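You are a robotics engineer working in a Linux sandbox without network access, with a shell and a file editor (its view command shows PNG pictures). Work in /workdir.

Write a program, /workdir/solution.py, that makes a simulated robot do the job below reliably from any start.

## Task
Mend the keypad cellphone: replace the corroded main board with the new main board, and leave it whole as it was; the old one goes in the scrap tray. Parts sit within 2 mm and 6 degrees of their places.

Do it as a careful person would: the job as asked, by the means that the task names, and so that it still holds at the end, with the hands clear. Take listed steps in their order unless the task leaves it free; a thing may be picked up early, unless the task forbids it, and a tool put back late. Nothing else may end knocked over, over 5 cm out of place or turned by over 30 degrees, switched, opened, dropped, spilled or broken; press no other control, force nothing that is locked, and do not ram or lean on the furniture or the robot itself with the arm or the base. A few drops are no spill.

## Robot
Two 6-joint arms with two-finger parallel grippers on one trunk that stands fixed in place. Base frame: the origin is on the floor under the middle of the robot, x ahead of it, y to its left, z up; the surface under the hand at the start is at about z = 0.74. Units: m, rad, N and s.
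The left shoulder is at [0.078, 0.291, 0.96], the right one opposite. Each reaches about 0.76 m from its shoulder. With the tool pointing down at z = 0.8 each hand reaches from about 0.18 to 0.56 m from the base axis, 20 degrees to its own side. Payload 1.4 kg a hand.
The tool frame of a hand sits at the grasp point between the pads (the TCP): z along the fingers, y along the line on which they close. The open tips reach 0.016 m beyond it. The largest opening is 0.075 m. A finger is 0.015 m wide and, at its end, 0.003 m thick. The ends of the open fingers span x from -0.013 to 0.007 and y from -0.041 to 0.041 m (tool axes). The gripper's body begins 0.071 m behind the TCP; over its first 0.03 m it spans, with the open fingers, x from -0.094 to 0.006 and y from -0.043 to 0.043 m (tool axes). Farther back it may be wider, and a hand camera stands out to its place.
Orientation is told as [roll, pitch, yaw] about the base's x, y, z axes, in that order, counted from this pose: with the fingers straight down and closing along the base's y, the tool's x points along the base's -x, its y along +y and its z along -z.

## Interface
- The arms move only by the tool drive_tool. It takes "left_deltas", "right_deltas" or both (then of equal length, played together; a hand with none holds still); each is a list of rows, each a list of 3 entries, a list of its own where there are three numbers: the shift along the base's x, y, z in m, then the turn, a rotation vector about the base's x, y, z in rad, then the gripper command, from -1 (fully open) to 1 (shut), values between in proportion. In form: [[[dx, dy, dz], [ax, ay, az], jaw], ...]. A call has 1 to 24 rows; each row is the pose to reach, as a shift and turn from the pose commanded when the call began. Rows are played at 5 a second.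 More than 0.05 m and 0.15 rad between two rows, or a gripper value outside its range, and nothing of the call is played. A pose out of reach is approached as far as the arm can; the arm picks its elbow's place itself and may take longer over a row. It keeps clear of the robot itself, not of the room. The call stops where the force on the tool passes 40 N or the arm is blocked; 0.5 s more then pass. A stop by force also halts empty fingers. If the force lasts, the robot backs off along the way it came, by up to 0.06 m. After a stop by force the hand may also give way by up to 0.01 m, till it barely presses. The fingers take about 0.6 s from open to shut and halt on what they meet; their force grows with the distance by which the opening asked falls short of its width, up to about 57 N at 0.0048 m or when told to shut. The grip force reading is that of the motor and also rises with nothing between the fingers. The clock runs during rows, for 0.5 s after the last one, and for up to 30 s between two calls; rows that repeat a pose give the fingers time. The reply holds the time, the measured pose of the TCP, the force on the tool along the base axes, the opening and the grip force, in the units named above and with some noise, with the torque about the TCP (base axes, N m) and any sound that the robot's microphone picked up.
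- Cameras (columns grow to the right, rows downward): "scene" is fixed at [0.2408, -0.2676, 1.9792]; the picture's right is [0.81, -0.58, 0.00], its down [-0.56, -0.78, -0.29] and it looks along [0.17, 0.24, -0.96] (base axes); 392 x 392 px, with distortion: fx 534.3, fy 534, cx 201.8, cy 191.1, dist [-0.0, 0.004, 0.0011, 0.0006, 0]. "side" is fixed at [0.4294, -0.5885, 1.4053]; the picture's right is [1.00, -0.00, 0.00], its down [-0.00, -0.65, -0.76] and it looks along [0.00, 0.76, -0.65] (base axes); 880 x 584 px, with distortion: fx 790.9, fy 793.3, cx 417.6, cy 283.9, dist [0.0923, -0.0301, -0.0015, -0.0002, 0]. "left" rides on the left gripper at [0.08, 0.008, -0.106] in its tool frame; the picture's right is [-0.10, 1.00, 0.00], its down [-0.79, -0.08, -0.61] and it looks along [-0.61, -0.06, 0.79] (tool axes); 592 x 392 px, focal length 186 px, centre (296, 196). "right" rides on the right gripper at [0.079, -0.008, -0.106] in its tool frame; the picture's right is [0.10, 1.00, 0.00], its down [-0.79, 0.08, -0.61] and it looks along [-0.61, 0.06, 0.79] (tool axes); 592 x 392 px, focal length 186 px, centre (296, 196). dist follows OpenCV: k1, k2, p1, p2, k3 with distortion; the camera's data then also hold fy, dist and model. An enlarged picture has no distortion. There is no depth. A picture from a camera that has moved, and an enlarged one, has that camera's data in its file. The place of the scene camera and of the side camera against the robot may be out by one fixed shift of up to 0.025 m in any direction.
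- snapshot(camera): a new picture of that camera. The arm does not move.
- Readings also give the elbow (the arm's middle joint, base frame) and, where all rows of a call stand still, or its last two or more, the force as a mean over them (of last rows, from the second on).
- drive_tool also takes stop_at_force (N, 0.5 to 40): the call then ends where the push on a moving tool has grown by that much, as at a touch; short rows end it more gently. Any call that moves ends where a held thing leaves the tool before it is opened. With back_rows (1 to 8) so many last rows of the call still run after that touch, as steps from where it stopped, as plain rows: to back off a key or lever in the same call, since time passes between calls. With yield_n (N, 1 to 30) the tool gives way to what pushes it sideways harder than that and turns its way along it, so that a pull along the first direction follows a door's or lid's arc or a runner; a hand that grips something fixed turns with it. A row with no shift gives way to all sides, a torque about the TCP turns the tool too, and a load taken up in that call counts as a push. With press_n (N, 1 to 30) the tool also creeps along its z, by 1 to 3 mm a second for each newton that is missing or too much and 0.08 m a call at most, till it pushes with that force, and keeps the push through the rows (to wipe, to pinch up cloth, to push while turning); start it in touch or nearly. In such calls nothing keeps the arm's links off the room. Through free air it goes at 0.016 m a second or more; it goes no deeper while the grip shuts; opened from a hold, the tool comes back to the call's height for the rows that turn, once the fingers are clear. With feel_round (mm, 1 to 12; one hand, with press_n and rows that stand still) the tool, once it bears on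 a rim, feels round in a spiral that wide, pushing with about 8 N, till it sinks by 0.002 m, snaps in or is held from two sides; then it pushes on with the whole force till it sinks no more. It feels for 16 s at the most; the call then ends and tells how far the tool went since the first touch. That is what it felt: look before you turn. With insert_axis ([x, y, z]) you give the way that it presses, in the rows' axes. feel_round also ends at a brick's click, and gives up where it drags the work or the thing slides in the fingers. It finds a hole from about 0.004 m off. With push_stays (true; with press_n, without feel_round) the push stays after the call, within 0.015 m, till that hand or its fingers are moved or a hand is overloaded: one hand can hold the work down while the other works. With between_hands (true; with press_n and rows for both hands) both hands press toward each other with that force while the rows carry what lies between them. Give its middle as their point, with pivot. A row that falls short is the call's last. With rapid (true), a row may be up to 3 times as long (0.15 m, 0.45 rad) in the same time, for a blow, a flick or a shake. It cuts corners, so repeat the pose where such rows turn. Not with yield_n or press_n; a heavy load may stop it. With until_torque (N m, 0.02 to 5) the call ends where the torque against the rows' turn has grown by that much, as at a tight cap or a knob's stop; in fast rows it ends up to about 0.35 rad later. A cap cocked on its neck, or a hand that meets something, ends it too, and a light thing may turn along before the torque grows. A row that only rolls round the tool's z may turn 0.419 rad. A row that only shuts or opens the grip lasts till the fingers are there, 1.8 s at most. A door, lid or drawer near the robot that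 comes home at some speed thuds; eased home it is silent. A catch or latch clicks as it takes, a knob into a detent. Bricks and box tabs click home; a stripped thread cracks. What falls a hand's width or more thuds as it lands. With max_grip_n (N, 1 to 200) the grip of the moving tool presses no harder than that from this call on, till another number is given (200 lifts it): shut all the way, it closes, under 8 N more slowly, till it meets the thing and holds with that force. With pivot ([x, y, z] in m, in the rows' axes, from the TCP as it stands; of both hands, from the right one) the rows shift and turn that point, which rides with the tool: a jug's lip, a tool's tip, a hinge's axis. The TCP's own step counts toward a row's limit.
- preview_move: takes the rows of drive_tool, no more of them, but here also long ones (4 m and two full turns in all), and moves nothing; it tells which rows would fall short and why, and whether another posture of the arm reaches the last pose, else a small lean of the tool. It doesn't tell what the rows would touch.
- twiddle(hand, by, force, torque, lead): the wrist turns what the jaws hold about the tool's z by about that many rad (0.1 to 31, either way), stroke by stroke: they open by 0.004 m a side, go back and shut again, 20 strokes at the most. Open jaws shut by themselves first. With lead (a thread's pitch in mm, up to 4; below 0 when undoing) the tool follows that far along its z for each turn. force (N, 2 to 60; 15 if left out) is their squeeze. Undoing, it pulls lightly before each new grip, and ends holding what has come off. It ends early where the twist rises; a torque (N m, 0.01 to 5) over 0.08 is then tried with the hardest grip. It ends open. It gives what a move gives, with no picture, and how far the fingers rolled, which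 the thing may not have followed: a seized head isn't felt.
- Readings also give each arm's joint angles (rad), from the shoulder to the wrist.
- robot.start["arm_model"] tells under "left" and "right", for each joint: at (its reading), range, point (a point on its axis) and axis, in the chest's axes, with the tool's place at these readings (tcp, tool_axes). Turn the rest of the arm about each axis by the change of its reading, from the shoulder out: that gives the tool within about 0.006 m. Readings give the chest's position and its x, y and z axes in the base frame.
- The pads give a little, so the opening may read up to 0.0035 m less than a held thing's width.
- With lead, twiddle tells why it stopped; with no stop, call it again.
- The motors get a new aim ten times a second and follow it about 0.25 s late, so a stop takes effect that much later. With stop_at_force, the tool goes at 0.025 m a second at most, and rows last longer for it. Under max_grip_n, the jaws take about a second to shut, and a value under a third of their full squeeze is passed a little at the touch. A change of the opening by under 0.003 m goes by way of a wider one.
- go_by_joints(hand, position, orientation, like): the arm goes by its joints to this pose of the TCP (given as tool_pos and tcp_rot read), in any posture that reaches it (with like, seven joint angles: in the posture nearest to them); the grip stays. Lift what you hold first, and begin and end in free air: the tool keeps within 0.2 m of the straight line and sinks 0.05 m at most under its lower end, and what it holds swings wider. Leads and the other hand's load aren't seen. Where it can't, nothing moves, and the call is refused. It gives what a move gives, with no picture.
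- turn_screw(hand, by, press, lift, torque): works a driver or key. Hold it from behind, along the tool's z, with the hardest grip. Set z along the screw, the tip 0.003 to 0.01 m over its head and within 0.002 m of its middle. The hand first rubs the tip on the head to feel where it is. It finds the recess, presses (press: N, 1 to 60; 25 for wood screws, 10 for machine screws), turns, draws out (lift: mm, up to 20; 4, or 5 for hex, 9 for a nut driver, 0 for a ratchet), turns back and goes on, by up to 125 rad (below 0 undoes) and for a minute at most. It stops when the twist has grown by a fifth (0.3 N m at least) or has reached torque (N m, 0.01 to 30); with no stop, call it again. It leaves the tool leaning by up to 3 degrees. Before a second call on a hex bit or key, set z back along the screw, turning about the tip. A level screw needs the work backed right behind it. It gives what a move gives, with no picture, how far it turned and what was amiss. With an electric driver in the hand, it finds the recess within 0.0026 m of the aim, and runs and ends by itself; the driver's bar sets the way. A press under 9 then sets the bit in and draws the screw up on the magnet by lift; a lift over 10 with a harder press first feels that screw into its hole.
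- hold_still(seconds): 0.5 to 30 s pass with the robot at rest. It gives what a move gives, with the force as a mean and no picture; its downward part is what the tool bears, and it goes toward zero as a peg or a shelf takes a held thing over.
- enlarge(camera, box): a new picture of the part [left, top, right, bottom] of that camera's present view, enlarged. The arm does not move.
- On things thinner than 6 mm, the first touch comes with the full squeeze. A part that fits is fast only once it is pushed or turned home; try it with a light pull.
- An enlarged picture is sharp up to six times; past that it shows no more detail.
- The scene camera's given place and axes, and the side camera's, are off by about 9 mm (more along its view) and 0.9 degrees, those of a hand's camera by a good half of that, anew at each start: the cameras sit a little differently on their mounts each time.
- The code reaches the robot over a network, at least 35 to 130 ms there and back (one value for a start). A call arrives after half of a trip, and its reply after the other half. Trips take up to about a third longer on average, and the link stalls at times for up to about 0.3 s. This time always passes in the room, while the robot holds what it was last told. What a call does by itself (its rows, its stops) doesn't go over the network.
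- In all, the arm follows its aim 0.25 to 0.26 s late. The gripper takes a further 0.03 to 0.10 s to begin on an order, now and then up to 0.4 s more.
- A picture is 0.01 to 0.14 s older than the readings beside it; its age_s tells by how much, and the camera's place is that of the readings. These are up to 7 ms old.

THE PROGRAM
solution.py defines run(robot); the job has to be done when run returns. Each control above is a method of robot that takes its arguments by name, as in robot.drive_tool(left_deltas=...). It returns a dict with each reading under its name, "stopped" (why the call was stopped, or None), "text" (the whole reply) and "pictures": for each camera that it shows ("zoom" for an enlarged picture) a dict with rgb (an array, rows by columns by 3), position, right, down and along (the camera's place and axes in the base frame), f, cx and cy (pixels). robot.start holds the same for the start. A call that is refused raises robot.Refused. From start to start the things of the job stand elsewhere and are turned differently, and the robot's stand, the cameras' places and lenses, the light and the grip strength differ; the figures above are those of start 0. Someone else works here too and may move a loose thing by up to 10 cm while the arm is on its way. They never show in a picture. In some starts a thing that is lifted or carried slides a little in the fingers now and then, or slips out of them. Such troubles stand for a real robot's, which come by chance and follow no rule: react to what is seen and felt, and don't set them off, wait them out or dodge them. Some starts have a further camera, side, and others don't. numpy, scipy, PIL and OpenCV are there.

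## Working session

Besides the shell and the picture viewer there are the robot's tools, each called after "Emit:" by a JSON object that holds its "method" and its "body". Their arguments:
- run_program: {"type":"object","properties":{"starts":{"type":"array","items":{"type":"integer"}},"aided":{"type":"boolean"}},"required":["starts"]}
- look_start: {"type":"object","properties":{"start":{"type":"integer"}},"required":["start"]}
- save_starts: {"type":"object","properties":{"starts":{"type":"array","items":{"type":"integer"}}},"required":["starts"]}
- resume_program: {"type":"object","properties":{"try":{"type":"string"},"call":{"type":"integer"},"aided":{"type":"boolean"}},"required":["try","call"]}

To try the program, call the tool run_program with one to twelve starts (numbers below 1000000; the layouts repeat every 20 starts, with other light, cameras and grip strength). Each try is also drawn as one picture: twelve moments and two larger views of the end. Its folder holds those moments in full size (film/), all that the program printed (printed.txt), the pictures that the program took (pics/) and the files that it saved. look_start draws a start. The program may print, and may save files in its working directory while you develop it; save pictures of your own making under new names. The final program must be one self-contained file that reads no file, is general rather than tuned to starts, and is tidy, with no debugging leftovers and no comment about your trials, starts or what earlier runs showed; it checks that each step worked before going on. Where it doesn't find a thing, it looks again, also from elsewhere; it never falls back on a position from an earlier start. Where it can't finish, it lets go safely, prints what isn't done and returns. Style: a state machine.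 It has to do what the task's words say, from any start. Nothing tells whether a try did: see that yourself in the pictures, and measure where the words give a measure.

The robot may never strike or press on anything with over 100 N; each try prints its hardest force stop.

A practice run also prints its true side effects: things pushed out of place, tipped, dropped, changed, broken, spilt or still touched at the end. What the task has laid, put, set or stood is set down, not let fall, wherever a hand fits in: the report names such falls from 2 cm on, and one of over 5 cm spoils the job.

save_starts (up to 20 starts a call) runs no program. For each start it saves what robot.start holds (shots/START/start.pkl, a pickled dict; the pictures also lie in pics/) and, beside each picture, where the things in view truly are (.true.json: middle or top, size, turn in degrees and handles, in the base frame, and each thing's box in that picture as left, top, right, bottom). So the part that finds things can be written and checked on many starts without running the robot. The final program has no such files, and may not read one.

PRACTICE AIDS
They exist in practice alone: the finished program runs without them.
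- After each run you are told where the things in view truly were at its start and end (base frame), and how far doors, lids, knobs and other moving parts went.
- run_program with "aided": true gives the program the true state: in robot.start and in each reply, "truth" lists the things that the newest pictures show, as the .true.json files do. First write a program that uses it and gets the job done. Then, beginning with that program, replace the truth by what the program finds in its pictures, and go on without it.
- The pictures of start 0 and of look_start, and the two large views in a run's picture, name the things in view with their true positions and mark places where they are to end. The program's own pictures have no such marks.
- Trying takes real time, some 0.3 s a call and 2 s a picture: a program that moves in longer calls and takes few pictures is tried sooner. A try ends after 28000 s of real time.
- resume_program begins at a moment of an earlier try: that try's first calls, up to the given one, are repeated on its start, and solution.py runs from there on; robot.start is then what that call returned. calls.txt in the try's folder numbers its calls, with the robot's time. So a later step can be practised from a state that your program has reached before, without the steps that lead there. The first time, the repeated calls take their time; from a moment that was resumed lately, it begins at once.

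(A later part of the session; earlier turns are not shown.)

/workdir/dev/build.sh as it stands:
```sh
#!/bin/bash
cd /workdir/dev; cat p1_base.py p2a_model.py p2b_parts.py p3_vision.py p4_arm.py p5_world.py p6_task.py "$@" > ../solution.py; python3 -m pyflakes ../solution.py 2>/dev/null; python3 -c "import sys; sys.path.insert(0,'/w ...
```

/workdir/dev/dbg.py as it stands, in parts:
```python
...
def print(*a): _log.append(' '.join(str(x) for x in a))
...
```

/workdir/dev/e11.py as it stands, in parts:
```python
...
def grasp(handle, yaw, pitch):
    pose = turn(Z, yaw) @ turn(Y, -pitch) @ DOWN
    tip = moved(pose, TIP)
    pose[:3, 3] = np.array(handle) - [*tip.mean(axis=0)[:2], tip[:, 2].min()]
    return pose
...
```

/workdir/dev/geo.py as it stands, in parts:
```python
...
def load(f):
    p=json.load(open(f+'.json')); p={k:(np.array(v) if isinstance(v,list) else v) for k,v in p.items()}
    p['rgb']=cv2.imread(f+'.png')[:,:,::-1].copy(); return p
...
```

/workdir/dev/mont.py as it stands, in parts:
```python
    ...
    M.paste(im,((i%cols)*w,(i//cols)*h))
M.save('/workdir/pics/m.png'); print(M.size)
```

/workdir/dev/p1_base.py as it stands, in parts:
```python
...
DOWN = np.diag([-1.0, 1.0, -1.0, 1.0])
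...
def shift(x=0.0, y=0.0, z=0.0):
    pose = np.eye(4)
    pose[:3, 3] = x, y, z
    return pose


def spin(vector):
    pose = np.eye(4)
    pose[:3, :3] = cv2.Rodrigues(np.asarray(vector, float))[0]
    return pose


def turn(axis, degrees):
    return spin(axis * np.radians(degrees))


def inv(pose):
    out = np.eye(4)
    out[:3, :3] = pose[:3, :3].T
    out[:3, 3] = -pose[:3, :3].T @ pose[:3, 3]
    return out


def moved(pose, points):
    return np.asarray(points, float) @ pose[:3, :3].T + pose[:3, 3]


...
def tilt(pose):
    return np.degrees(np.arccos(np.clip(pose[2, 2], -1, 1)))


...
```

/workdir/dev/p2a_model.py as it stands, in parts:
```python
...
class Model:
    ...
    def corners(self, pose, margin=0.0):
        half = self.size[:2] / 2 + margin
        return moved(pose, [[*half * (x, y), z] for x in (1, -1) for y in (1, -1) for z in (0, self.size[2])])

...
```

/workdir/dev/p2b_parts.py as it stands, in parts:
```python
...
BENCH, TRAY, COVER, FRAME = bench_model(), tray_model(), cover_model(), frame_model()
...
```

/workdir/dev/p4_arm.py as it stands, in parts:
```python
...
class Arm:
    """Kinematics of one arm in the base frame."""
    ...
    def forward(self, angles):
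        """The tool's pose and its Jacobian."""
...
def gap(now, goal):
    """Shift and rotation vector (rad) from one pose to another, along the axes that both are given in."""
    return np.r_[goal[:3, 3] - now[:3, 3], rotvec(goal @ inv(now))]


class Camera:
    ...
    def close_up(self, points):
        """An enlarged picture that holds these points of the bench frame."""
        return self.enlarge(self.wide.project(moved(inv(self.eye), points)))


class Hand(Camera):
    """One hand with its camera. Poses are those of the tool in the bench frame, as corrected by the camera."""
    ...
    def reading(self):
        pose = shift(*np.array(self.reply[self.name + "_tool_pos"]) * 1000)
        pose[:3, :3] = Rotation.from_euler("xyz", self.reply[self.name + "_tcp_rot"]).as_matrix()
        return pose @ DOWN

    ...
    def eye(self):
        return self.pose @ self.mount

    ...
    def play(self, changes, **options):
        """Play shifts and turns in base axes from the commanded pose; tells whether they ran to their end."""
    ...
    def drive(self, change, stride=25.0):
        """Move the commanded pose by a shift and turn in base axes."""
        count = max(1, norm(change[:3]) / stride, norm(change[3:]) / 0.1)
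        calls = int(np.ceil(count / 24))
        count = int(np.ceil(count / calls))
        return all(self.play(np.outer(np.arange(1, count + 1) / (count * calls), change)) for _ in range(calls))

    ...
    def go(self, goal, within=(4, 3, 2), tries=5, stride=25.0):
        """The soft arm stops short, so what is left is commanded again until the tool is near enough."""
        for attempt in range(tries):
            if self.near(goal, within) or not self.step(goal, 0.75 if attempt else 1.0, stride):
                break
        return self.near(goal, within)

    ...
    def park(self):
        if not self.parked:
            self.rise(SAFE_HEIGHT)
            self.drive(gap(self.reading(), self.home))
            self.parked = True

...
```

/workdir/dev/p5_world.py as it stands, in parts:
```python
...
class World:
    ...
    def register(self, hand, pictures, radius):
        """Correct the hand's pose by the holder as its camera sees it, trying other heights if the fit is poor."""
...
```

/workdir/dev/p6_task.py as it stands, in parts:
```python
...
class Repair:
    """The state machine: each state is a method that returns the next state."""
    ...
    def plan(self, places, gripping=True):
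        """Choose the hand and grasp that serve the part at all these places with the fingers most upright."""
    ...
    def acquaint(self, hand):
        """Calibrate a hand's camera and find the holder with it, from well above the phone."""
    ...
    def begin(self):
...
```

Emit:
{"method": "run_program", "body": {"starts": [6], "aided": true}}

```text
start 6: the program ran to its end; ended at 191 s after 157 calls; force stops 0; side effects: none; picture: runs/020_start6/film.png
truly, at the start (base frame, m): new main board middle [0.598, -0.016, 0.76], turned -45.0 degrees; front shell middle [0.503, 0.08, 0.771], turned -45.0 degrees; orange back cover middle [0.503, 0.08, 0.78], turned -45.0 degrees; scrap top [0.683, -0.1, 0.752], turned -45.0 degrees; phone holder middle [0.503, 0.08, 0.758], turned -45.0 degrees; repair board middle [0.489, 0.066, 0.748], turned -45.0 degrees; repair leaflet middle [0.657, 0.255, 0.873], turned -47.0 degrees
truly, at the end (base frame, m): new main board middle [0.598, -0.016, 0.76], turned -45.0 degrees; front shell middle [0.503, 0.08, 0.771], turned -45.0 degrees; orange back cover middle [0.503, 0.08, 0.78], turned -45.0 degrees; scrap top [0.683, -0.1, 0.752], turned -45.0 degrees; phone holder middle [0.503, 0.08, 0.758], turned -45.0 degrees; repair board middle [0.489, 0.066, 0.748], turned -45.0 degrees
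[[-2.58309, 3.01942], [-1.53589, 2.05949], [0.0, 0.0], [0.03491, 3.05433], [-1.53589, 1.53589], [0.03491, 3.10669], [-2.05949, 2.05949]] time_s: 190.7
left_tool_pos: [0.2307, 0.3287, 0.9916]
left_tcp_rot: [-0.003, -0.01, 0.0]
left_contact_force: [0.1, 0.1, 0.0]
left_moment: [0.01, -0.02, -0.01]
left_grip_width: 0.075
left_finger_force: 0.0
left_joint angles: [-0.136, -0.22, 0.0, 1.972, 1.379, 1.566, -0.136]
left_elbow: [0.0252, 0.2949, 1.2207]
right_tool_pos: [0.2302, -0.3279, 0.9952]
right_tcp_rot: [0.003, -0.009, 0.0]
right_contact_force: [0.7, 1.6, -0.2]
right_moment: [0.0, -0.04, -0.04]
right_grip_width: 0.0751
right_finger_force: 0.1
right_joint angles: [-0.133, -0.22, 0.0, 1.958, 1.395, 1.566, -0.133]
right_elbow: [0.022, -0.2953, 1.2159]
right joints allow a turn about the tool's z of: [2.443, -2.094]
chest position: [0.0001, 0.0001, 0.9599]
chest axes: [[1.0, 0.0, 0.0], [0.0, 1.0, 0.0], [0.0, 0.0, 1.0]]
```

```bash
cd /workdir/dev; cat > y1.py <<'EOF'
import pickle,sys,numpy as np,glob
np.set_printoptions(precision=1,suppress=True,linewidth=200)
L=pickle.load(open(glob.glob('/workdir/runs/'+sys.argv[1]+'*')[0]+'/x.pkl','rb'))
for name in 'AB':
    E=[e for e in L if e['tag'][0]==name]
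    q0=E[0]['q']; c=np.zeros(6); print(name,q0)
    for i,e in enumerate(E[1:]):
        c=c+e['rows'][-1]
        d=e['pose'][:3,3]-E[i]['pose'][:3,3]
        if 'stair' in e['tag']:
            if i%2: print(e['tag'],int(round(c[0]*1e3)),np.rint((e['q']-q0)*1e3).astype(int))
        else: print(e['tag'],np.rint((e['q']-q0-c)*1e3).astype(int),'cmd',e['ch'][-1][:3],'err',d-e['ch'][-1][:3])
EOF
python3 y1.py 020
```

```text
A [0.4 1.1 0.9 1.2 1.7 1.2]
Astair 4 [  7  -1  21 -13   6   5]
Astair 8 [12  6 17  0 13 15]
Astair 12 [14 16  5 19 11 19]
Astair 16 [19 16 19 14 18 22]
Astair 20 [24 18 28 15 25 28]
Astair 16 [23 21 17 17 23 28]
Astair 12 [17 18 15 14 20 26]
Astair 8 [17 16 15  3 16 17]
Astair 4 [12 13 15 -4  9 14]
Astair 0 [  9   4  17 -11   9  10]
Astair -4 [  3   0  12 -14   4   7]
Astair -8 [ -2   0  -6 -11  -5   1]
Astair -12 [ -4  -3 -14 -11  -3   1]
Astair -16 [ -7 -10  -6 -25 -10  -2]
Astair -12 [ -4  -8   1 -23 -10  -2]
Astair -8 [ -4  -7   1 -16 -10  -2]
Astair -4 [ 0 -3 -2 -4 -3  0]
Astair 0 [ 2 -1 10 -7 -3  1]
Astair 4 [ 7  2 12 -2  4 14]
Astair 8 [ 9 11  1 14 13 17]
Astair 12 [10 13 19  8 11 19]
Astair 16 [19 14 28  8 18 24]
Aanti0.02 [ 3 -2  1 -2  2  8] cmd [0. 0. 0.] err [ 0.9 -0.8  2.5]
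Aanti0.02 [  3   4 -11   8  -2   5] cmd [0. 0. 0.] err [-0.4 -0.4  0.4]
Aanti0.02 [  2   2 -13   6   0   8] cmd [0.3 0.7 0.1] err [2.1 0.9 1.2]
Aanti0.02 [ 4 -2 -3  1  2 12] cmd [ 1.3  0.9 -1.5] err [-1.4 -1.3 -0.6]
Aanti0.02 [ 1  1 -2  2 -5  8] cmd [ 1.1 -1.4  0.7] err [-0.3  1.3 -1.5]
Aanti0.02 [ 0  4 -2  3 -2  2] cmd [-1.   1.1  0.1] err [-0.8  1.2 -1.5]
Aanti0.02 [-1 -3  5  0 -3  9] cmd [-0.6 -0.2 -1.4] err [ 0.2 -0.3  2. ]
Aanti0.02 [-1  1 -2  1 -5  4] cmd [-1.1  0.5  0.4] err [ 0.5 -0.  -0.5]
Aanti0.02 [ 1 -1 -2 -2 -2  4] cmd [ 0.3 -0.3  1.5] err [ 1.3 -1.   0.6]
Aanti0.02 [-1 -5 14 -9 -2  1] cmd [1.4 0.6 0.5] err [-2.   1.8 -2.3]
Aanti0.02 [-1 -3  0 -1 -3  8] cmd [ 0.6 -0.3 -1.1] err [ 1.4 -1.4  3. ]
Aanti0.02 [-2 -3  0 -4 -3  4] cmd [ 0.7  0.1 -0.6] err [ 0.7  0.5 -0.2]
Aanti0.02 [-4 -1 -4 -2 -3  3] cmd [-0.   1.2  1.3] err [ 0.1  0.4 -0.5]
Aanti0.02 [ 1 -2  9 -4  0  5] cmd [-0.4  0.2 -0.5] err [-2.7 -0.5 -1.8]
Aanti0.03 [  3   7 -11   7  -2   8] cmd [0. 0. 0.] err [ 0.5 -1.2  0. ]
Aanti0.03 [ 0  2 -7  3 -2  1] cmd [0. 0. 0.] err [1.  1.  1.8]
Aanti0.03 [-1 -3  4 -1  0  6] cmd [-1.2  1.   0.9] err [-0.1  0.8  0. ]
Aanti0.03 [ 3  1  4 -7 -2  6] cmd [-0.8  1.1 -1.3] err [-0.4 -1.8 -2.4]
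Aanti0.03 [ 0 -6  8 -5 -3  6] cmd [-0.5 -1.  -0.1] err [0.1 1.1 2.2]
Aanti0.03 [ 0 -1  2 -3  0  5] cmd [ 0.9 -0.8 -1.3] err [ 0.7  0.3 -0.9]
Aanti0.03 [  1   7 -21  13   0   1] cmd [-0.3 -0.9 -1.2] err [ 0.7 -1.   2.3]
Aanti0.03 [  4   2 -12   5  -5   7] cmd [ 0.2 -0.6  0.5] err [-0.4 -1.6 -0.6]
Aanti0.03 [ 4 -1  2 -2  2 12] cmd [-0.9  1.3 -0.4] err [-1.3  0.8 -1.6]
Aanti0.03 [-1 -2 -6  3 -2 -1] cmd [-1.2  0.4  1.3] err [1.3 1.1 2.1]
Aanti0.03 [ 4  5 -9  3  2  9] cmd [-0.2  1.4 -0. ] err [-0.  -0.8 -2.2]
Aanti0.03 [ 1  5 -6  2 -2  4] cmd [-0.2  0.4  1.5] err [-0.6  0.4 -0.7]
Aanti0.03 [ 2 -1 -1 -2  0  7] cmd [ 1.3 -0.1  0.8] err [ 0.4 -0.5  0.9]
Aanti0.03 [ 0 -6  4 -3 -3  5] cmd [-0.   0.1  0.9] err [-0.9  1.   1.3]
B [ 0.4  1.1  1.   0.3  1.3 -0.2]
Bstair 4 [ 1 10 -9  7 -1  0]
Bstair 8 [ 8 15 -7 18  2  6]
Bstair 12 [ 8 14  2 14  4  6]
Bstair 16 [12 21  9 18  6  7]
Bstair 20 [17 26 11 25 13 13]
Bstair 16 [15 24  2 23 11 14]
Bstair 12 [12 24 -3 21  9 13]
Bstair 8 [10 21  2 16  6  4]
Bstair 4 [ 7 19 -7 14  6  4]
Bstair 0 [  3  17 -19  16  -1   0]
Bstair -4 [ -2  10 -16   4  -8  -5]
Bstair -8 [ -6   8 -14  -5  -8  -7]
Bstair -12 [-11   8 -26  -3 -17 -12]
Bstair -16 [-11   5 -36  -5 -15 -14]
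Bstair -12 [-11   3 -31  -3 -17 -14]
Bstair -8 [ -9   1 -17  -7 -14 -10]
Bstair -4 [ -7   5 -22  11 -14 -10]
Bstair 0 [-4  5 -7  2 -8 -3]
Bstair 4 [ 0  3  0  2 -7 -3]
Bstair 8 [ 5 14  2  7 -5 -1]
Bstair 12 [ 8 22 -5 23 -3  6]
Bstair 16 [14 22  0 23  7 11]
Banti0.02 [ -2   5 -25  16  -7  -7] cmd [0. 0. 0.] err [1.  0.7 2.9]
Banti0.02 [ -4   6 -28  16  -7  -7] cmd [0. 0. 0.] err [ 1.1 -0.7  0.5]
Banti0.02 [ -3   6 -19  12 -10  -4] cmd [ 1.3  1.4 -1.5] err [-2.  -0.9 -2.4]
Banti0.02 [ -7   7 -20   5 -12  -5] cmd [1.1 1.4 1.4] err [ 2.4 -0.   1.4]
Banti0.02 [ -3  11 -16   8  -7  -7] cmd [-1.1  1.4  1.2] err [-3.2  0.4 -5.1]
Banti0.02 [-4  3 -3 -5 -8 -6] cmd [ 1.  -0.1 -0.8] err [ 0.4 -0.7  1.6]
Banti0.02 [ -5   2 -13   6  -9  -5] cmd [ 0.9  1.3 -0.7] err [ 0.9 -0.2  2.2]
Banti0.02 [ -5   4 -14   4  -9  -7] cmd [ 0.1 -0.2  1.3] err [0.7 0.8 0.1]
Banti0.02 [ -4   6 -15   7  -7  -6] cmd [-1.4  0.7  0.3] err [-1.2  0.  -1.4]
Banti0.02 [ -5   0 -12   9  -7  -8] cmd [-1.4  0.7 -1.5] err [ 0.3 -0.3  3.1]
Banti0.02 [ -6   1 -10   7 -10 -10] cmd [0.8 0.  1.3] err [-0.7 -1.2 -2.6]
Banti0.02 [ -5   3 -15   6 -10 -10] cmd [-1.3  1.  -1.3] err [1.  1.3 1.1]
Banti0.02 [ -3   5 -17  10  -8  -5] cmd [-0.5 -0.2  1.4] err [-0.6  0.6 -0.4]
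Banti0.02 [ -5   7 -25  11 -10  -9] cmd [ 0.2 -0.7 -0.8] err [1.3 0.2 0.5]
Banti0.03 [ -5   7 -26  14 -10  -7] cmd [0. 0. 0.] err [-0.3 -0.3  0.1]
Banti0.03 [ -1   6 -26  12  -9  -4] cmd [0. 0. 0.] err [-0.5  1.7  1.1]
Banti0.03 [ -1   6 -23   9 -10  -6] cmd [ 0.9  0.2 -0.6] err [0.1 0.4 0.2]
Banti0.03 [ -5   7 -22   8 -11  -8] cmd [-0.3  1.   0.4] err [ 1.  -1.9 -0.8]
Banti0.03 [ -3   3 -17   4 -12  -6] cmd [ 1.4 -0.4  0.2] err [-0.8  1.2  0.7]
Banti0.03 [ -4   4 -20  12 -15 -10] cmd [ 0.3  1.  -1.1] err [ 0.2 -1.2 -0.3]
Banti0.03 [ -2   3 -13   0 -10  -9] cmd [-0.3  1.2 -1.4] err [-0.3  0.7 -0.5]
Banti0.03 [ -2   0 -17   8  -9  -6] cmd [ 1.  -0.3  1. ] err [-0.1  0.3  1.7]
Banti0.03 [ -3  -1  -6   5 -12  -7] cmd [-1.5 -0.4 -1.3] err [-1.9 -1.2 -2.2]
Banti0.03 [ -4  -5  10 -12 -11  -6] cmd [ 0.5 -0.7  0.6] err [-0.1 -0.5 -0.9]
Banti0.03 [ -4  -2  -1  -4 -11  -3] cmd [ 1.3 -1.1  1.1] err [1.2 0.9 0.8]
Banti0.03 [ -4   3 -24  17  -9  -6] cmd [-1.3 -0.4 -0.2] err [1.  0.1 2.4]
Banti0.03 [-4  1 -8  0 -8 -6] cmd [-0.   1.4  0.8] err [-0.4 -0.8 -2.5]
Banti0.03 [ -6   2 -23  10 -11  -5] cmd [-0.6 -0.7  1.1] err [1.7 0.5 3.4]
```

```bash
cd /workdir/dev; cat > x2.py <<'EOF'


import pickle
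def run(robot):
    log=[]
    L,R=Hand(robot,'left'),Hand(robot,'right')
    for h in (L,R):
        h.bench=shift(503,80,748)@turn(Z,-45); h.park()
    def q(h): return np.array(h.reply[h.name+'_joint angles'])[Arm.JOINTS]
    def rec(h,tag,ch): log.append(dict(tag=tag,ch=ch,q=q(h),pose=h.reading(),t=h.reply['time_s'],F=h.reply[h.name+'_contact_force']))
    def do(h,tag,rows,n=8,**k):
        ch=np.c_[np.array(rows,float),np.zeros((len(rows),3))]
        for _ in range(n):
            h.play(ch,**k); rec(h,tag,ch)
    h=L
    h.go(shift(0,16,90)@turn(Z,90)@turn(Y,-9)@DOWN); rec(h,'0',np.zeros((1,6)))
    do(h,'zero',[[0,0,0]])
    for _ in range(5): h.reply=robot.hold_still(seconds=1); rec(h,'hold',np.zeros((1,6)))
    do(h,'zero6',[[0,0,0]]*6,6)
    do(h,'dz.5',[[0,0,-.5]],14)
    do(h,'dz2',[[0,0,-2]])
    do(h,'dx.5',[[.5,0,0]],10)
    do(h,'dx-.5',[[-.5,0,0]],10)
    do(h,'dy.5',[[0,.5,0]],10)
    do(h,'dx.1',[[.1,0,0]],10)
    do(h,'updown',[[0,0,4],[0,0,8],[0,0,4],[0,0,0]])
    do(h,'dx.5rep',[[-.5,0,0]]*6,8)
    do(h,'dx.5slow',[[.1*i,0,0] for i in range(1,6)],8)
    do(h,'dx.5stop',[[-.5,0,0]],8,stop_at_force=20)
    pickle.dump(log,open('x.pkl','wb'))
EOF
cat p1_base.py p2a_model.py p2b_parts.py p3_vision.py p4_arm.py x2.py > ../solution.py
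cat > y2.py <<'EOF'
import pickle,sys,numpy as np,glob
np.set_printoptions(precision=1,suppress=True,linewidth=200)
L=pickle.load(open(glob.glob('/workdir/runs/'+sys.argv[1]+'*')[0]+'/x.pkl','rb'))
c=np.zeros(3); tags={}
for i,e in enumerate(L[1:]):
    c=c+e['ch'][-1][:3]
    tags.setdefault(e['tag'],[]).append(np.r_[e['pose'][:3,3]-L[0]['pose'][:3,3]-c,e['t']-L[i]['t']])
for t,v in tags.items():
    v=np.array(v); print(t,'dt',v[:,3].mean().round(2)); [print('   ','xyz'[k],v[:,k]) for k in range(3)]
EOF
```

```text
(no output)
```

Emit:
{"method": "run_program", "body": {"starts": [6], "aided": true}}

```text
start 6: the program ran to its end; ended at 128 s after 116 calls; force stops 0; side effects: none; picture: runs/021_start6/film.png
truly, at the start (base frame, m): new main board middle [0.598, -0.016, 0.76], turned -45.0 degrees; front shell middle [0.503, 0.08, 0.771], turned -45.0 degrees; orange back cover middle [0.503, 0.08, 0.78], turned -45.0 degrees; scrap top [0.683, -0.1, 0.752], turned -45.0 degrees; phone holder middle [0.503, 0.08, 0.758], turned -45.0 degrees; repair board middle [0.489, 0.066, 0.748], turned -45.0 degrees; repair leaflet middle [0.657, 0.255, 0.873], turned -47.0 degrees
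truly, at the end (base frame, m): new main board middle [0.598, -0.016, 0.76], turned -45.0 degrees; front shell middle [0.503, 0.08, 0.771], turned -45.0 degrees; orange back cover middle [0.503, 0.08, 0.78], turned -45.0 degrees; scrap top [0.683, -0.1, 0.752], turned -45.0 degrees; phone holder middle [0.503, 0.08, 0.758], turned -45.0 degrees; repair board middle [0.489, 0.066, 0.748], turned -45.0 degrees; repair leaflet middle [0.657, 0.255, 0.873], turned -47.0 degrees; scrap tray middle [0.683, -0.1, 0.76], turned -45.0 degrees
```

```bash
cd /workdir/dev; python3 y2.py 021
```

```text
zero dt 0.79
    x [0.3 0.3 0.3 0.3 0.3 0.4 0.4 0.4]
    y [0.2 0.1 0.1 0.1 0.1 0.  0.  0. ]
    z [0.3 0.3 0.3 0.3 0.3 0.3 0.3 0.3]
hold dt 1.58
    x [0.4 0.4 0.4 0.5 0.5]
    y [ 0.  -0.1 -0.1 -0.1 -0.2]
    z [0.3 0.3 0.3 0.3 0.3]
zero6 dt 1.78
    x [0.5 0.5 0.5 0.3 0.3 0.3]
    y [-0.2 -0.2 -0.3 -0.4 -0.4 -0.5]
    z [0.3 0.3 0.3 0.2 0.2 0.2]
dz.5 dt 0.79
    x [ 0.3  0.3  0.1  0.4  0.1 -0.8 -0.7 -0.8 -0.6 -0.6 -0.4 -0.1 -0.2 -0.1]
    y [-0.5 -0.2 -0.7 -0.8 -0.8 -0.5 -0.6 -0.6 -0.6 -0.6 -0.9 -0.9 -0.9 -0.9]
    z [0.7 0.7 1.2 1.7 1.  0.  0.3 0.8 0.7 1.2 1.5 1.7 2.4 2.5]
dz2 dt 0.79
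    x [ 0.1 -0.2 -0.8  0.1 -0.4 -1.  -0.8 -1.2]
    y [-0.4 -1.7 -1.4 -1.4 -1.5 -1.4 -2.  -1.1]
    z [2.  2.7 1.2 2.2 2.3 1.5 2.4 2.1]
dx.5 dt 0.79
    x [-1.7 -1.7 -0.9 -0.1 -0.6 -0.4 -0.9 -0.8 -0.3 -0.8]
    y [-1.1 -2.2 -2.  -1.6 -1.6 -2.2 -2.2 -2.6 -2.3 -2.3]
    z [2.1 0.7 0.8 1.3 1.3 0.4 0.5 0.4 0.5 0.6]
dx-.5 dt 0.78
    x [-0.3 -0.3 -0.1 -1.7 -1.5 -1.1 -1.3 -0.8 -1.9 -1.4]
    y [-2.5 -1.7 -2.1 -0.3 -1.6 -1.6 -1.4 -1.3 -1.4 -1.4]
    z [ 0.6 -0.5 -0.7 -3.6 -3.7 -3.8 -4.8 -4.8 -5.  -5.1]
dy.5 dt 0.79
    x [-2.8 -2.5 -2.4 -2.4 -2.2 -1.5 -1.6 -2.2 -2.2 -3.3]
    y [-1.3 -1.4 -1.9 -2.  -1.9 -1.9 -2.6 -2.3 -2.8 -2.7]
    z [-4.7 -4.8 -4.7 -4.9 -4.6 -3.9 -4.3 -4.5 -4.5 -4.8]
dx.1 dt 0.8
    x [-3.5 -3.6 -3.7 -3.4 -3.5 -3.5 -2.3 -2.4 -2.4 -2.5]
    y [-2.7 -2.7 -2.7 -2.8 -2.8 -2.8 -3.4 -3.4 -3.3 -3.3]
    z [-4.9 -4.9 -4.8 -4.6 -4.5 -4.5 -3.1 -3.  -3.  -3. ]
updown dt 1.41
    x [-1.3 -1.8 -0.9 -2.6 -1.9 -1.2 -0.1 -0.9]
    y [-3.4 -3.1 -2.7 -3.3 -2.7 -3.  -3.2 -2.9]
    z [-0.8 -1.3 -0.8 -2.5  0.2 -0.3  1.1  0. ]
dx.5rep dt 1.77
    x [-0.5 -1.3 -0.9 -1.7 -1.2 -1.9 -1.4 -2.3]
    y [-2.9 -2.5 -2.5 -2.2 -2.2 -1.9 -1.9 -1.9]
    z [ 0.1 -1.5 -1.5 -3.5 -3.5 -4.7 -4.7 -4.8]
dx.5slow dt 1.59
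    x [-2.7 -3.3 -1.7 -1.8 -2.2 -0.1 -0.5 -0.8]
    y [-1.7 -2.1 -2.  -1.9 -2.  -2.9 -2.7 -2.9]
    z [-4.9 -4.8 -2.7 -2.4 -2.4  0.2  0.3  0.3]
dx.5stop dt 0.79
    x [-0.3  0.1 -1.4 -0.9 -0.4 -2.  -1.4 -2. ]
    y [-2.9 -3.2 -2.5 -2.5 -2.5 -1.9 -1.6 -1.5]
    z [ 0.3  0.3 -1.8 -1.8 -1.8 -4.9 -4.9 -5.1]
```

```bash
cd /workdir/dev; cat p1_base.py p2a_model.py p2b_parts.py p3_vision.py p4_arm.py > lib.py; cat > y3.py <<'EOF'
import pickle,sys,glob
from lib import *
import matplotlib; 
EOF
python3 -c "import matplotlib" 2>&1; cat > y3.py <<'EOF'
import pickle,sys,glob
from lib import *
np.set_printoptions(precision=1,suppress=True,linewidth=220)
S=pickle.load(open('/workdir/runs/019_start26/start.pkl','rb'))
def ik(arm,pose,q):
    q=q.copy()
    for _ in range(20):
        now,J=arm.forward(q); q=q+np.linalg.solve(J,gap(now,pose))
    return q
L=pickle.load(open(glob.glob('/workdir/runs/'+sys.argv[1]+'*')[0]+'/x.pkl','rb'))
arms={s:Arm(S,s) for s in('left','right')}
C=[];Q=[];T=[]
for i,e in enumerate(L):
    arm=arms[e.get('hand','left')]
    if e['tag'] in('0','A0','B0'): cmd=e['pose'].copy(); q0=ik(arm,cmd,e['q'])
    else:
        ch=e['ch'][-1]; p=cmd[:3,3]+ch[:3]; cmd=spin(ch[3:])@cmd; cmd[:3,3]=p
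    C.append(ik(arm,cmd,q0)-q0); Q.append(ik(arm,e['pose'],q0)-q0); T.append(e['tag'])
C=np.array(C)*1e3;Q=np.array(Q)*1e3
W=1700;H=190
im=np.full((6*H,W,3),255,np.uint8)
for j in range(6):
    E=Q[:,j]-C[:,j]; x=np.linspace(20,W-20,len(E))
    for lv in range(-20,21,5): cv2.line(im,(0,int(j*H+H/2-lv*4.5)),(W,int(j*H+H/2-lv*4.5)),(230,230,230) if lv else (150,150,150),1)
    cv2.polylines(im,[np.c_[x,j*H+H/2-E*4.5].astype(np.int32)],False,(0,0,255),1)
    for a,b in zip(x,E): cv2.circle(im,(int(a),int(j*H+H/2-b*4.5)),2,(0,0,255),-1)
    d=np.r_[0,np.diff(C[:,j])]
    for a,b in zip(x,d): cv2.line(im,(int(a),j*H+H//2),(int(a),int(j*H+H/2-np.clip(b,-20,20)*4.5)),(255,0,0),2)
for i,t in enumerate(T):
    if i==0 or t!=T[i-1]: cv2.putText(im,t,(int(x[i]),12+10*(i%2)),0,.4,(0,0,0),1); cv2.line(im,(int(x[i])-4,0),(int(x[i])-4,6*H),(0,160,0),1)
cv2.imwrite('/workdir/pics/m.png',im)
EOF
python3 y3.py 021
```

```text
Traceback (most recent call last):
  File "<string>", line 1, in <module>
    import matplotlib
ModuleNotFoundError: No module named 'matplotlib'
```

View /workdir/pics/m.png

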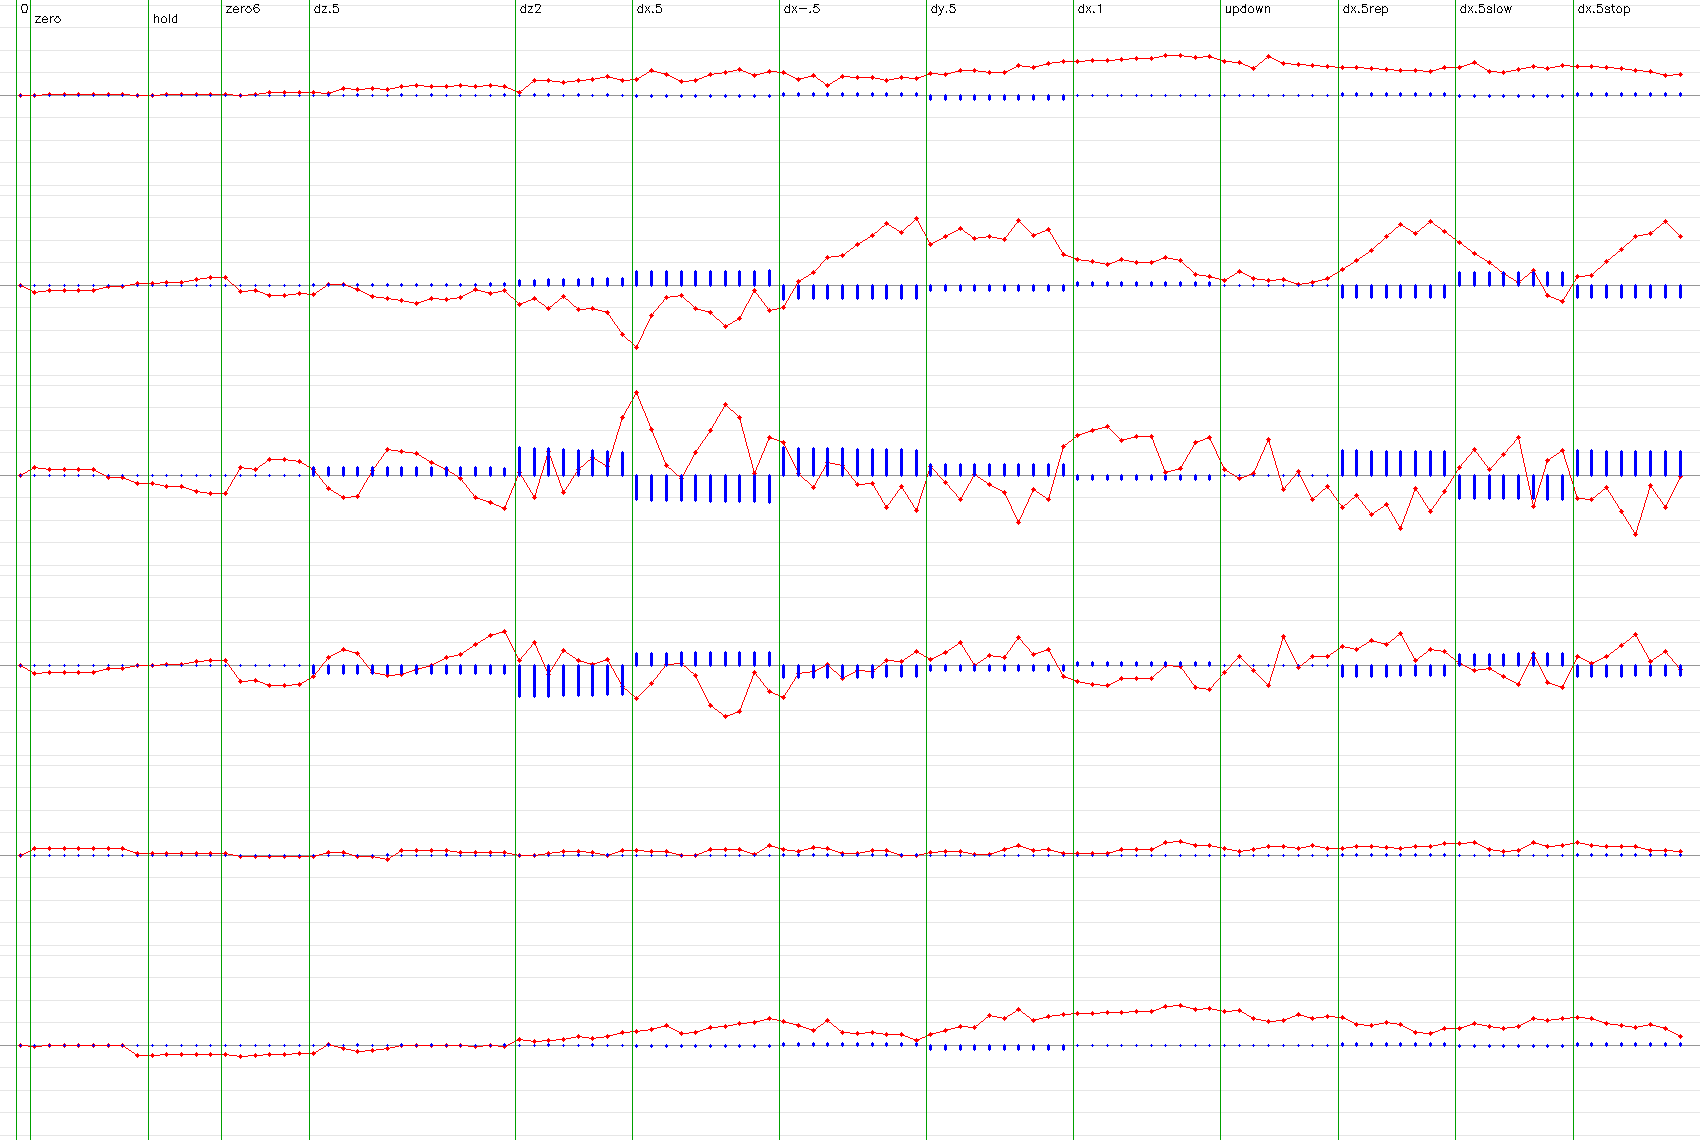

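```bash
cd /workdir/dev; cat > y4.py <<'EOF'
import pickle,sys,glob
from lib import *
np.set_printoptions(precision=2,suppress=True,linewidth=220)
R=pickle.load(open(glob.glob('/workdir/runs/'+sys.argv[1]+'*')[0]+'/rec.pkl','rb'))
a,b=int(sys.argv[2]),int(sys.argv[3])
last=None;seen=set()
for r in R:
    if r['model']=='bench' and a<=r['n']<=b and r['n'] not in seen:
        seen.add(r['n'])
        tool=np.array([0,0,0]); 
        tip=np.array([0,-40,128.])
        g,p=moved(inv(r['guesses'][0]),tip),moved(inv(r['pose']),tip)
        if last is not None: print(r['n'],'read move',g-last,'seen move',p-last,'diff',p-g)
        last=p
EOF
python3 y4.py 019_start25 203 255; python3 y4.py 019_start21 237 260
```

```text
205 read move [ 0.35  0.46 -3.6 ] seen move [-0.02 -0.01 -3.5 ] diff [-0.37 -0.47  0.1 ]
207 read move [ 1.93  1.45 -1.78] seen move [ 1.94  2.07 -1.71] diff [0.01 0.62 0.07]
209 read move [-1.51 -1.15 -2.1 ] seen move [-1.96 -1.06 -2.27] diff [-0.45  0.09 -0.16]
211 read move [ 0.   -0.14 -0.1 ] seen move [-0.03 -0.07  0.  ] diff [-0.04  0.07  0.1 ]
213 read move [1.96 1.3  2.2 ] seen move [2.36 1.2  2.15] diff [ 0.4  -0.1  -0.05]
215 read move [ 0.55 -0.17 -0.46] seen move [ 0.19 -0.71 -0.6 ] diff [-0.36 -0.54 -0.15]
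217 read move [-2.03 -0.2  -1.13] seen move [-1.63 -0.82 -1.21] diff [ 0.4  -0.62 -0.08]
219 read move [ 1.17  0.82 -2.77] seen move [ 1.04  0.68 -2.5 ] diff [-0.13 -0.15  0.27]
221 read move [ 0.09 -1.19 -0.21] seen move [0.02 0.   0.01] diff [-0.07  1.19  0.22]
223 read move [-0.57  1.47 -0.19] seen move [-0.03 -0.   -0.02] diff [ 0.54 -1.47  0.17]
225 read move [ 0.05 -0.26  0.23] seen move [-0.05  0.11  0.13] diff [-0.1   0.37 -0.1 ]
227 read move [-0.01  0.07 -0.  ] seen move [ 0.    0.06 -0.04] diff [ 0.01 -0.   -0.04]
229 read move [ 0.5  -0.65  0.13] seen move [0.08 0.04 0.07] diff [-0.42  0.69 -0.06]
231 read move [-0.46  0.36  0.06] seen move [ 0.04 -0.   -0.02] diff [ 0.51 -0.36 -0.08]
233 read move [ 0.29 -0.54 -0.2 ] seen move [-0.01  0.09  0.09] diff [-0.3   0.62  0.29]
235 read move [ 0.21  0.31 -0.22] seen move [ 0.3   0.06 -0.21] diff [ 0.09 -0.25  0.01]
237 read move [-0.49 -0.46  0.37] seen move [-0.08 -0.06  0.01] diff [ 0.41  0.4  -0.35]
239 read move [-0.47 -0.1   0.27] seen move [-0.11 -0.01  0.02] diff [ 0.37  0.09 -0.24]
241 read move [ 0.45  0.69 -0.54] seen move [-0.17 -0.13 -0.18] diff [-0.62 -0.82  0.36]
243 read move [-0.38 -0.3  -0.07] seen move [-0.1  -0.03  0.03] diff [0.28 0.27 0.1 ]
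245 read move [-0.44 -0.21  0.21] seen move [-0.04 -0.02  0.16] diff [ 0.39  0.18 -0.06]
247 read move [-0.86  0.44  0.2 ] seen move [-0.17 -0.01 -0.04] diff [ 0.69 -0.45 -0.24]
249 read move [0.06 0.14 0.01] seen move [-0.11 -0.05  0.04] diff [-0.17 -0.18  0.03]
251 read move [-0.15 -1.26 -0.31] seen move [-0.17 -0.06 -0.08] diff [-0.02  1.2   0.23]
253 read move [0.06 0.56 0.06] seen move [-0.15 -0.07 -0.01] diff [-0.21 -0.63 -0.07]
255 read move [-1.95  0.28 -2.43] seen move [-1.73  0.21 -2.41] diff [ 0.22 -0.06  0.02]
239 read move [-2.59 -1.16 -4.66] seen move [-3.93 -1.95 -5.52] diff [-1.35 -0.8  -0.85]
241 read move [ 1.3   1.52 -1.24] seen move [ 1.98  0.89 -0.91] diff [ 0.69 -0.63  0.32]
243 read move [-0.27  0.78 -1.58] seen move [-0.18  0.81 -1.39] diff [0.09 0.03 0.19]
245 read move [-1.78 -0.02 -1.8 ] seen move [-1.68  0.74 -1.46] diff [0.1  0.76 0.34]
247 read move [1.31 1.16 1.54] seen move [1.   1.85 0.79] diff [-0.3   0.69 -0.75]
249 read move [ 0.07 -0.35 -0.2 ] seen move [0.06 0.01 0.02] diff [-0.01  0.37  0.22]
251 read move [-0.15 -1.04 -0.04] seen move [-0.25 -1.05  0.14] diff [-0.1  -0.01  0.18]
253 read move [ 0.78 -0.71 -1.83] seen move [ 0.43 -0.43 -2.02] diff [-0.36  0.28 -0.19]
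255 read move [-0.78 -0.35 -2.5 ] seen move [-0.59 -0.24 -2.1 ] diff [0.19 0.11 0.4 ]
257 read move [ 0.78 -0.21 -2.74] seen move [ 0.97  0.13 -2.57] diff [0.19 0.34 0.16]
259 read move [-0.35  0.07 -1.2 ] seen move [-0.18 -0.07 -1.27] diff [ 0.18 -0.15 -0.07]
```

```bash
cd /workdir/dev; cat > x3.py <<'EOF'


import pickle
def run(robot):
    np.set_printoptions(precision=2,suppress=True,linewidth=200)
    s=Repair(robot); s.begin(); h=s.hand=s.hands[0]; w=s.world
    s.part=COVER; s.plan([w[COVER]]); pitch=tilt(s.grasp@DOWN)
    s.acquaint(h)
    goal=shift(0,16,62)@turn(Z,90)@turn(Y,-pitch)@DOWN
    rng=np.random.default_rng(1); log=[]
    def look(): w.register(h,[h.close_up(BENCH.corners(np.eye(4),3))],5); return gap(h.pose,goal)
    def J(): return h.arm.forward(np.array(h.reply['left_joint angles'])[Arm.JOINTS])[1]
    B=np.kron(np.eye(2),h.bench[:3,:3])
    for rep in range(7):
        for v in range(3):
            h.go(shift(-40,0,16)@goal,(8,8,4),1); h.go(shift(0,0,16)@goal,(4,3,2),3,18.)
            E=[]
            for k in range(12):
                e=look(); E.append(e)
                if e[2]>-0.5: break
                height=-e[2]
                if v==0:
                    beside=np.abs(e[:2]).max()+60*abs(e[5])
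                    free=beside<.8 or height<1.2 and beside<1.6
                    sink=3.5 if free else np.clip(.6*(height-2.5),0,5)
                    c=e*.8; c[2]=-sink; h.drive(B@c)
                else:
                    j=J(); eb=B@e
                    sink=np.clip(.4*height,1.8,4) if v==1 else np.clip(.3*height,1.0,4)
                    if k==0: c=eb.copy()
                    else: c=j[:,3:]@np.linalg.solve(j[[0,1,5],3:],eb[[0,1,5]])*.9
                    c[2]-=sink+(c[2] if k==0 else 0); h.drive(c)
            log.append((v,np.array(E)))
    pickle.dump(log,open('x.pkl','wb')); print('pitch',pitch)
EOF
./build.sh x3.py
cat > y5.py <<'EOF'
import pickle,sys,glob,numpy as np
np.set_printoptions(precision=1,suppress=True,linewidth=220)
for d in sorted(glob.glob('/workdir/runs/'+sys.argv[1]+'*')):
    L=pickle.load(open(d+'/x.pkl','rb')); print(d)
    for v in sorted({l[0] for l in L}):
        out=[]
        for u,E in L:
            if u!=v: continue
            z=E[:,2]; k=np.argmax(z>0) if (z>0).any() else len(z)-1
            t=np.clip((0-z[k-1])/(z[k]-z[k-1]+1e-9),0,1); e=E[k-1]+t*(E[k]-E[k-1])
            out.append(np.r_[e[:2],np.degrees(e[3:]),len(E)])
            if len(sys.argv)>2: print(v,' '.join(f'({a[0]:.1f},{a[1]:.1f},{-a[2]:.1f})' for a in E))
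        o=np.array(out); print(v,'x',o[:,0],'y',o[:,1],'rms',np.sqrt((o[:,:5]**2).mean(0)).round(2),'n',o[:,5].mean().round(1))
EOF
```

```text
(no output)
```

Emit:
{"method": "run_program", "body": {"starts": [25,26], "aided": true}}

```text
start 25: the program ran to its end; ended at 297 s after 379 calls; force stops 0; side effects: none; picture: runs/022_start25/film.png
truly, at the start (base frame, m): new main board middle [0.457, 0.055, 0.76], turned -45.0 degrees; front shell middle [0.361, 0.151, 0.771], turned -45.0 degrees; orange back cover middle [0.361, 0.151, 0.78], turned -45.0 degrees; scrap top [0.542, -0.03, 0.752], turned -45.0 degrees; phone holder middle [0.361, 0.151, 0.758], turned -45.0 degrees; repair board middle [0.347, 0.136, 0.748], turned -45.0 degrees; scrap tray middle [0.542, -0.03, 0.76], turned -45.0 degrees; repair leaflet middle [0.512, 0.332, 0.873], turned -45.0 degrees
truly, at the end (base frame, m): new main board middle [0.457, 0.055, 0.76], turned -45.0 degrees; front shell middle [0.361, 0.151, 0.771], turned -45.0 degrees; orange back cover middle [0.361, 0.151, 0.78], turned -45.0 degrees; scrap top [0.542, -0.03, 0.752], turned -45.0 degrees; phone holder middle [0.361, 0.151, 0.758], turned -45.0 degrees; repair board middle [0.347, 0.136, 0.748], turned -45.0 degrees; repair leaflet middle [0.512, 0.332, 0.873], turned -45.0 degrees; scrap tray middle [0.542, -0.03, 0.76], turned -45.0 degrees
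pitch 0.0

start 26: the program ran to its end; ended at 370 s after 358 calls; force stops 0; side effects: none; picture: runs/022_start26/film.png
truly, at the start (base frame, m): new main board middle [0.598, -0.016, 0.76], turned -45.0 degrees; front shell middle [0.503, 0.08, 0.771], turned -45.0 degrees; orange back cover middle [0.503, 0.08, 0.78], turned -45.0 degrees; scrap top [0.683, -0.1, 0.752], turned -45.0 degrees; phone holder middle [0.503, 0.08, 0.758], turned -45.0 degrees; repair board middle [0.489, 0.066, 0.748], turned -45.0 degrees; repair leaflet middle [0.657, 0.255, 0.873], turned -47.0 degrees
truly, at the end (base frame, m): new main board middle [0.598, -0.016, 0.76], turned -45.0 degrees; front shell middle [0.503, 0.08, 0.771], turned -45.0 degrees; orange back cover middle [0.466, 0.117, 0.768], turned -47.0 degrees; corroded main board middle [0.502, 0.08, 0.776], turned -45.0 degrees; scrap top [0.683, -0.1, 0.752], turned -45.0 degrees; phone holder middle [0.503, 0.08, 0.758], turned -45.0 degrees; repair board middle [0.489, 0.066, 0.748], turned -45.0 degrees; repair leaflet middle [0.657, 0.255, 0.873], turned -47.0 degrees; scrap tray middle [0.683, -0.1, 0.76], turned -45.0 degrees
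pitch 0.0
```

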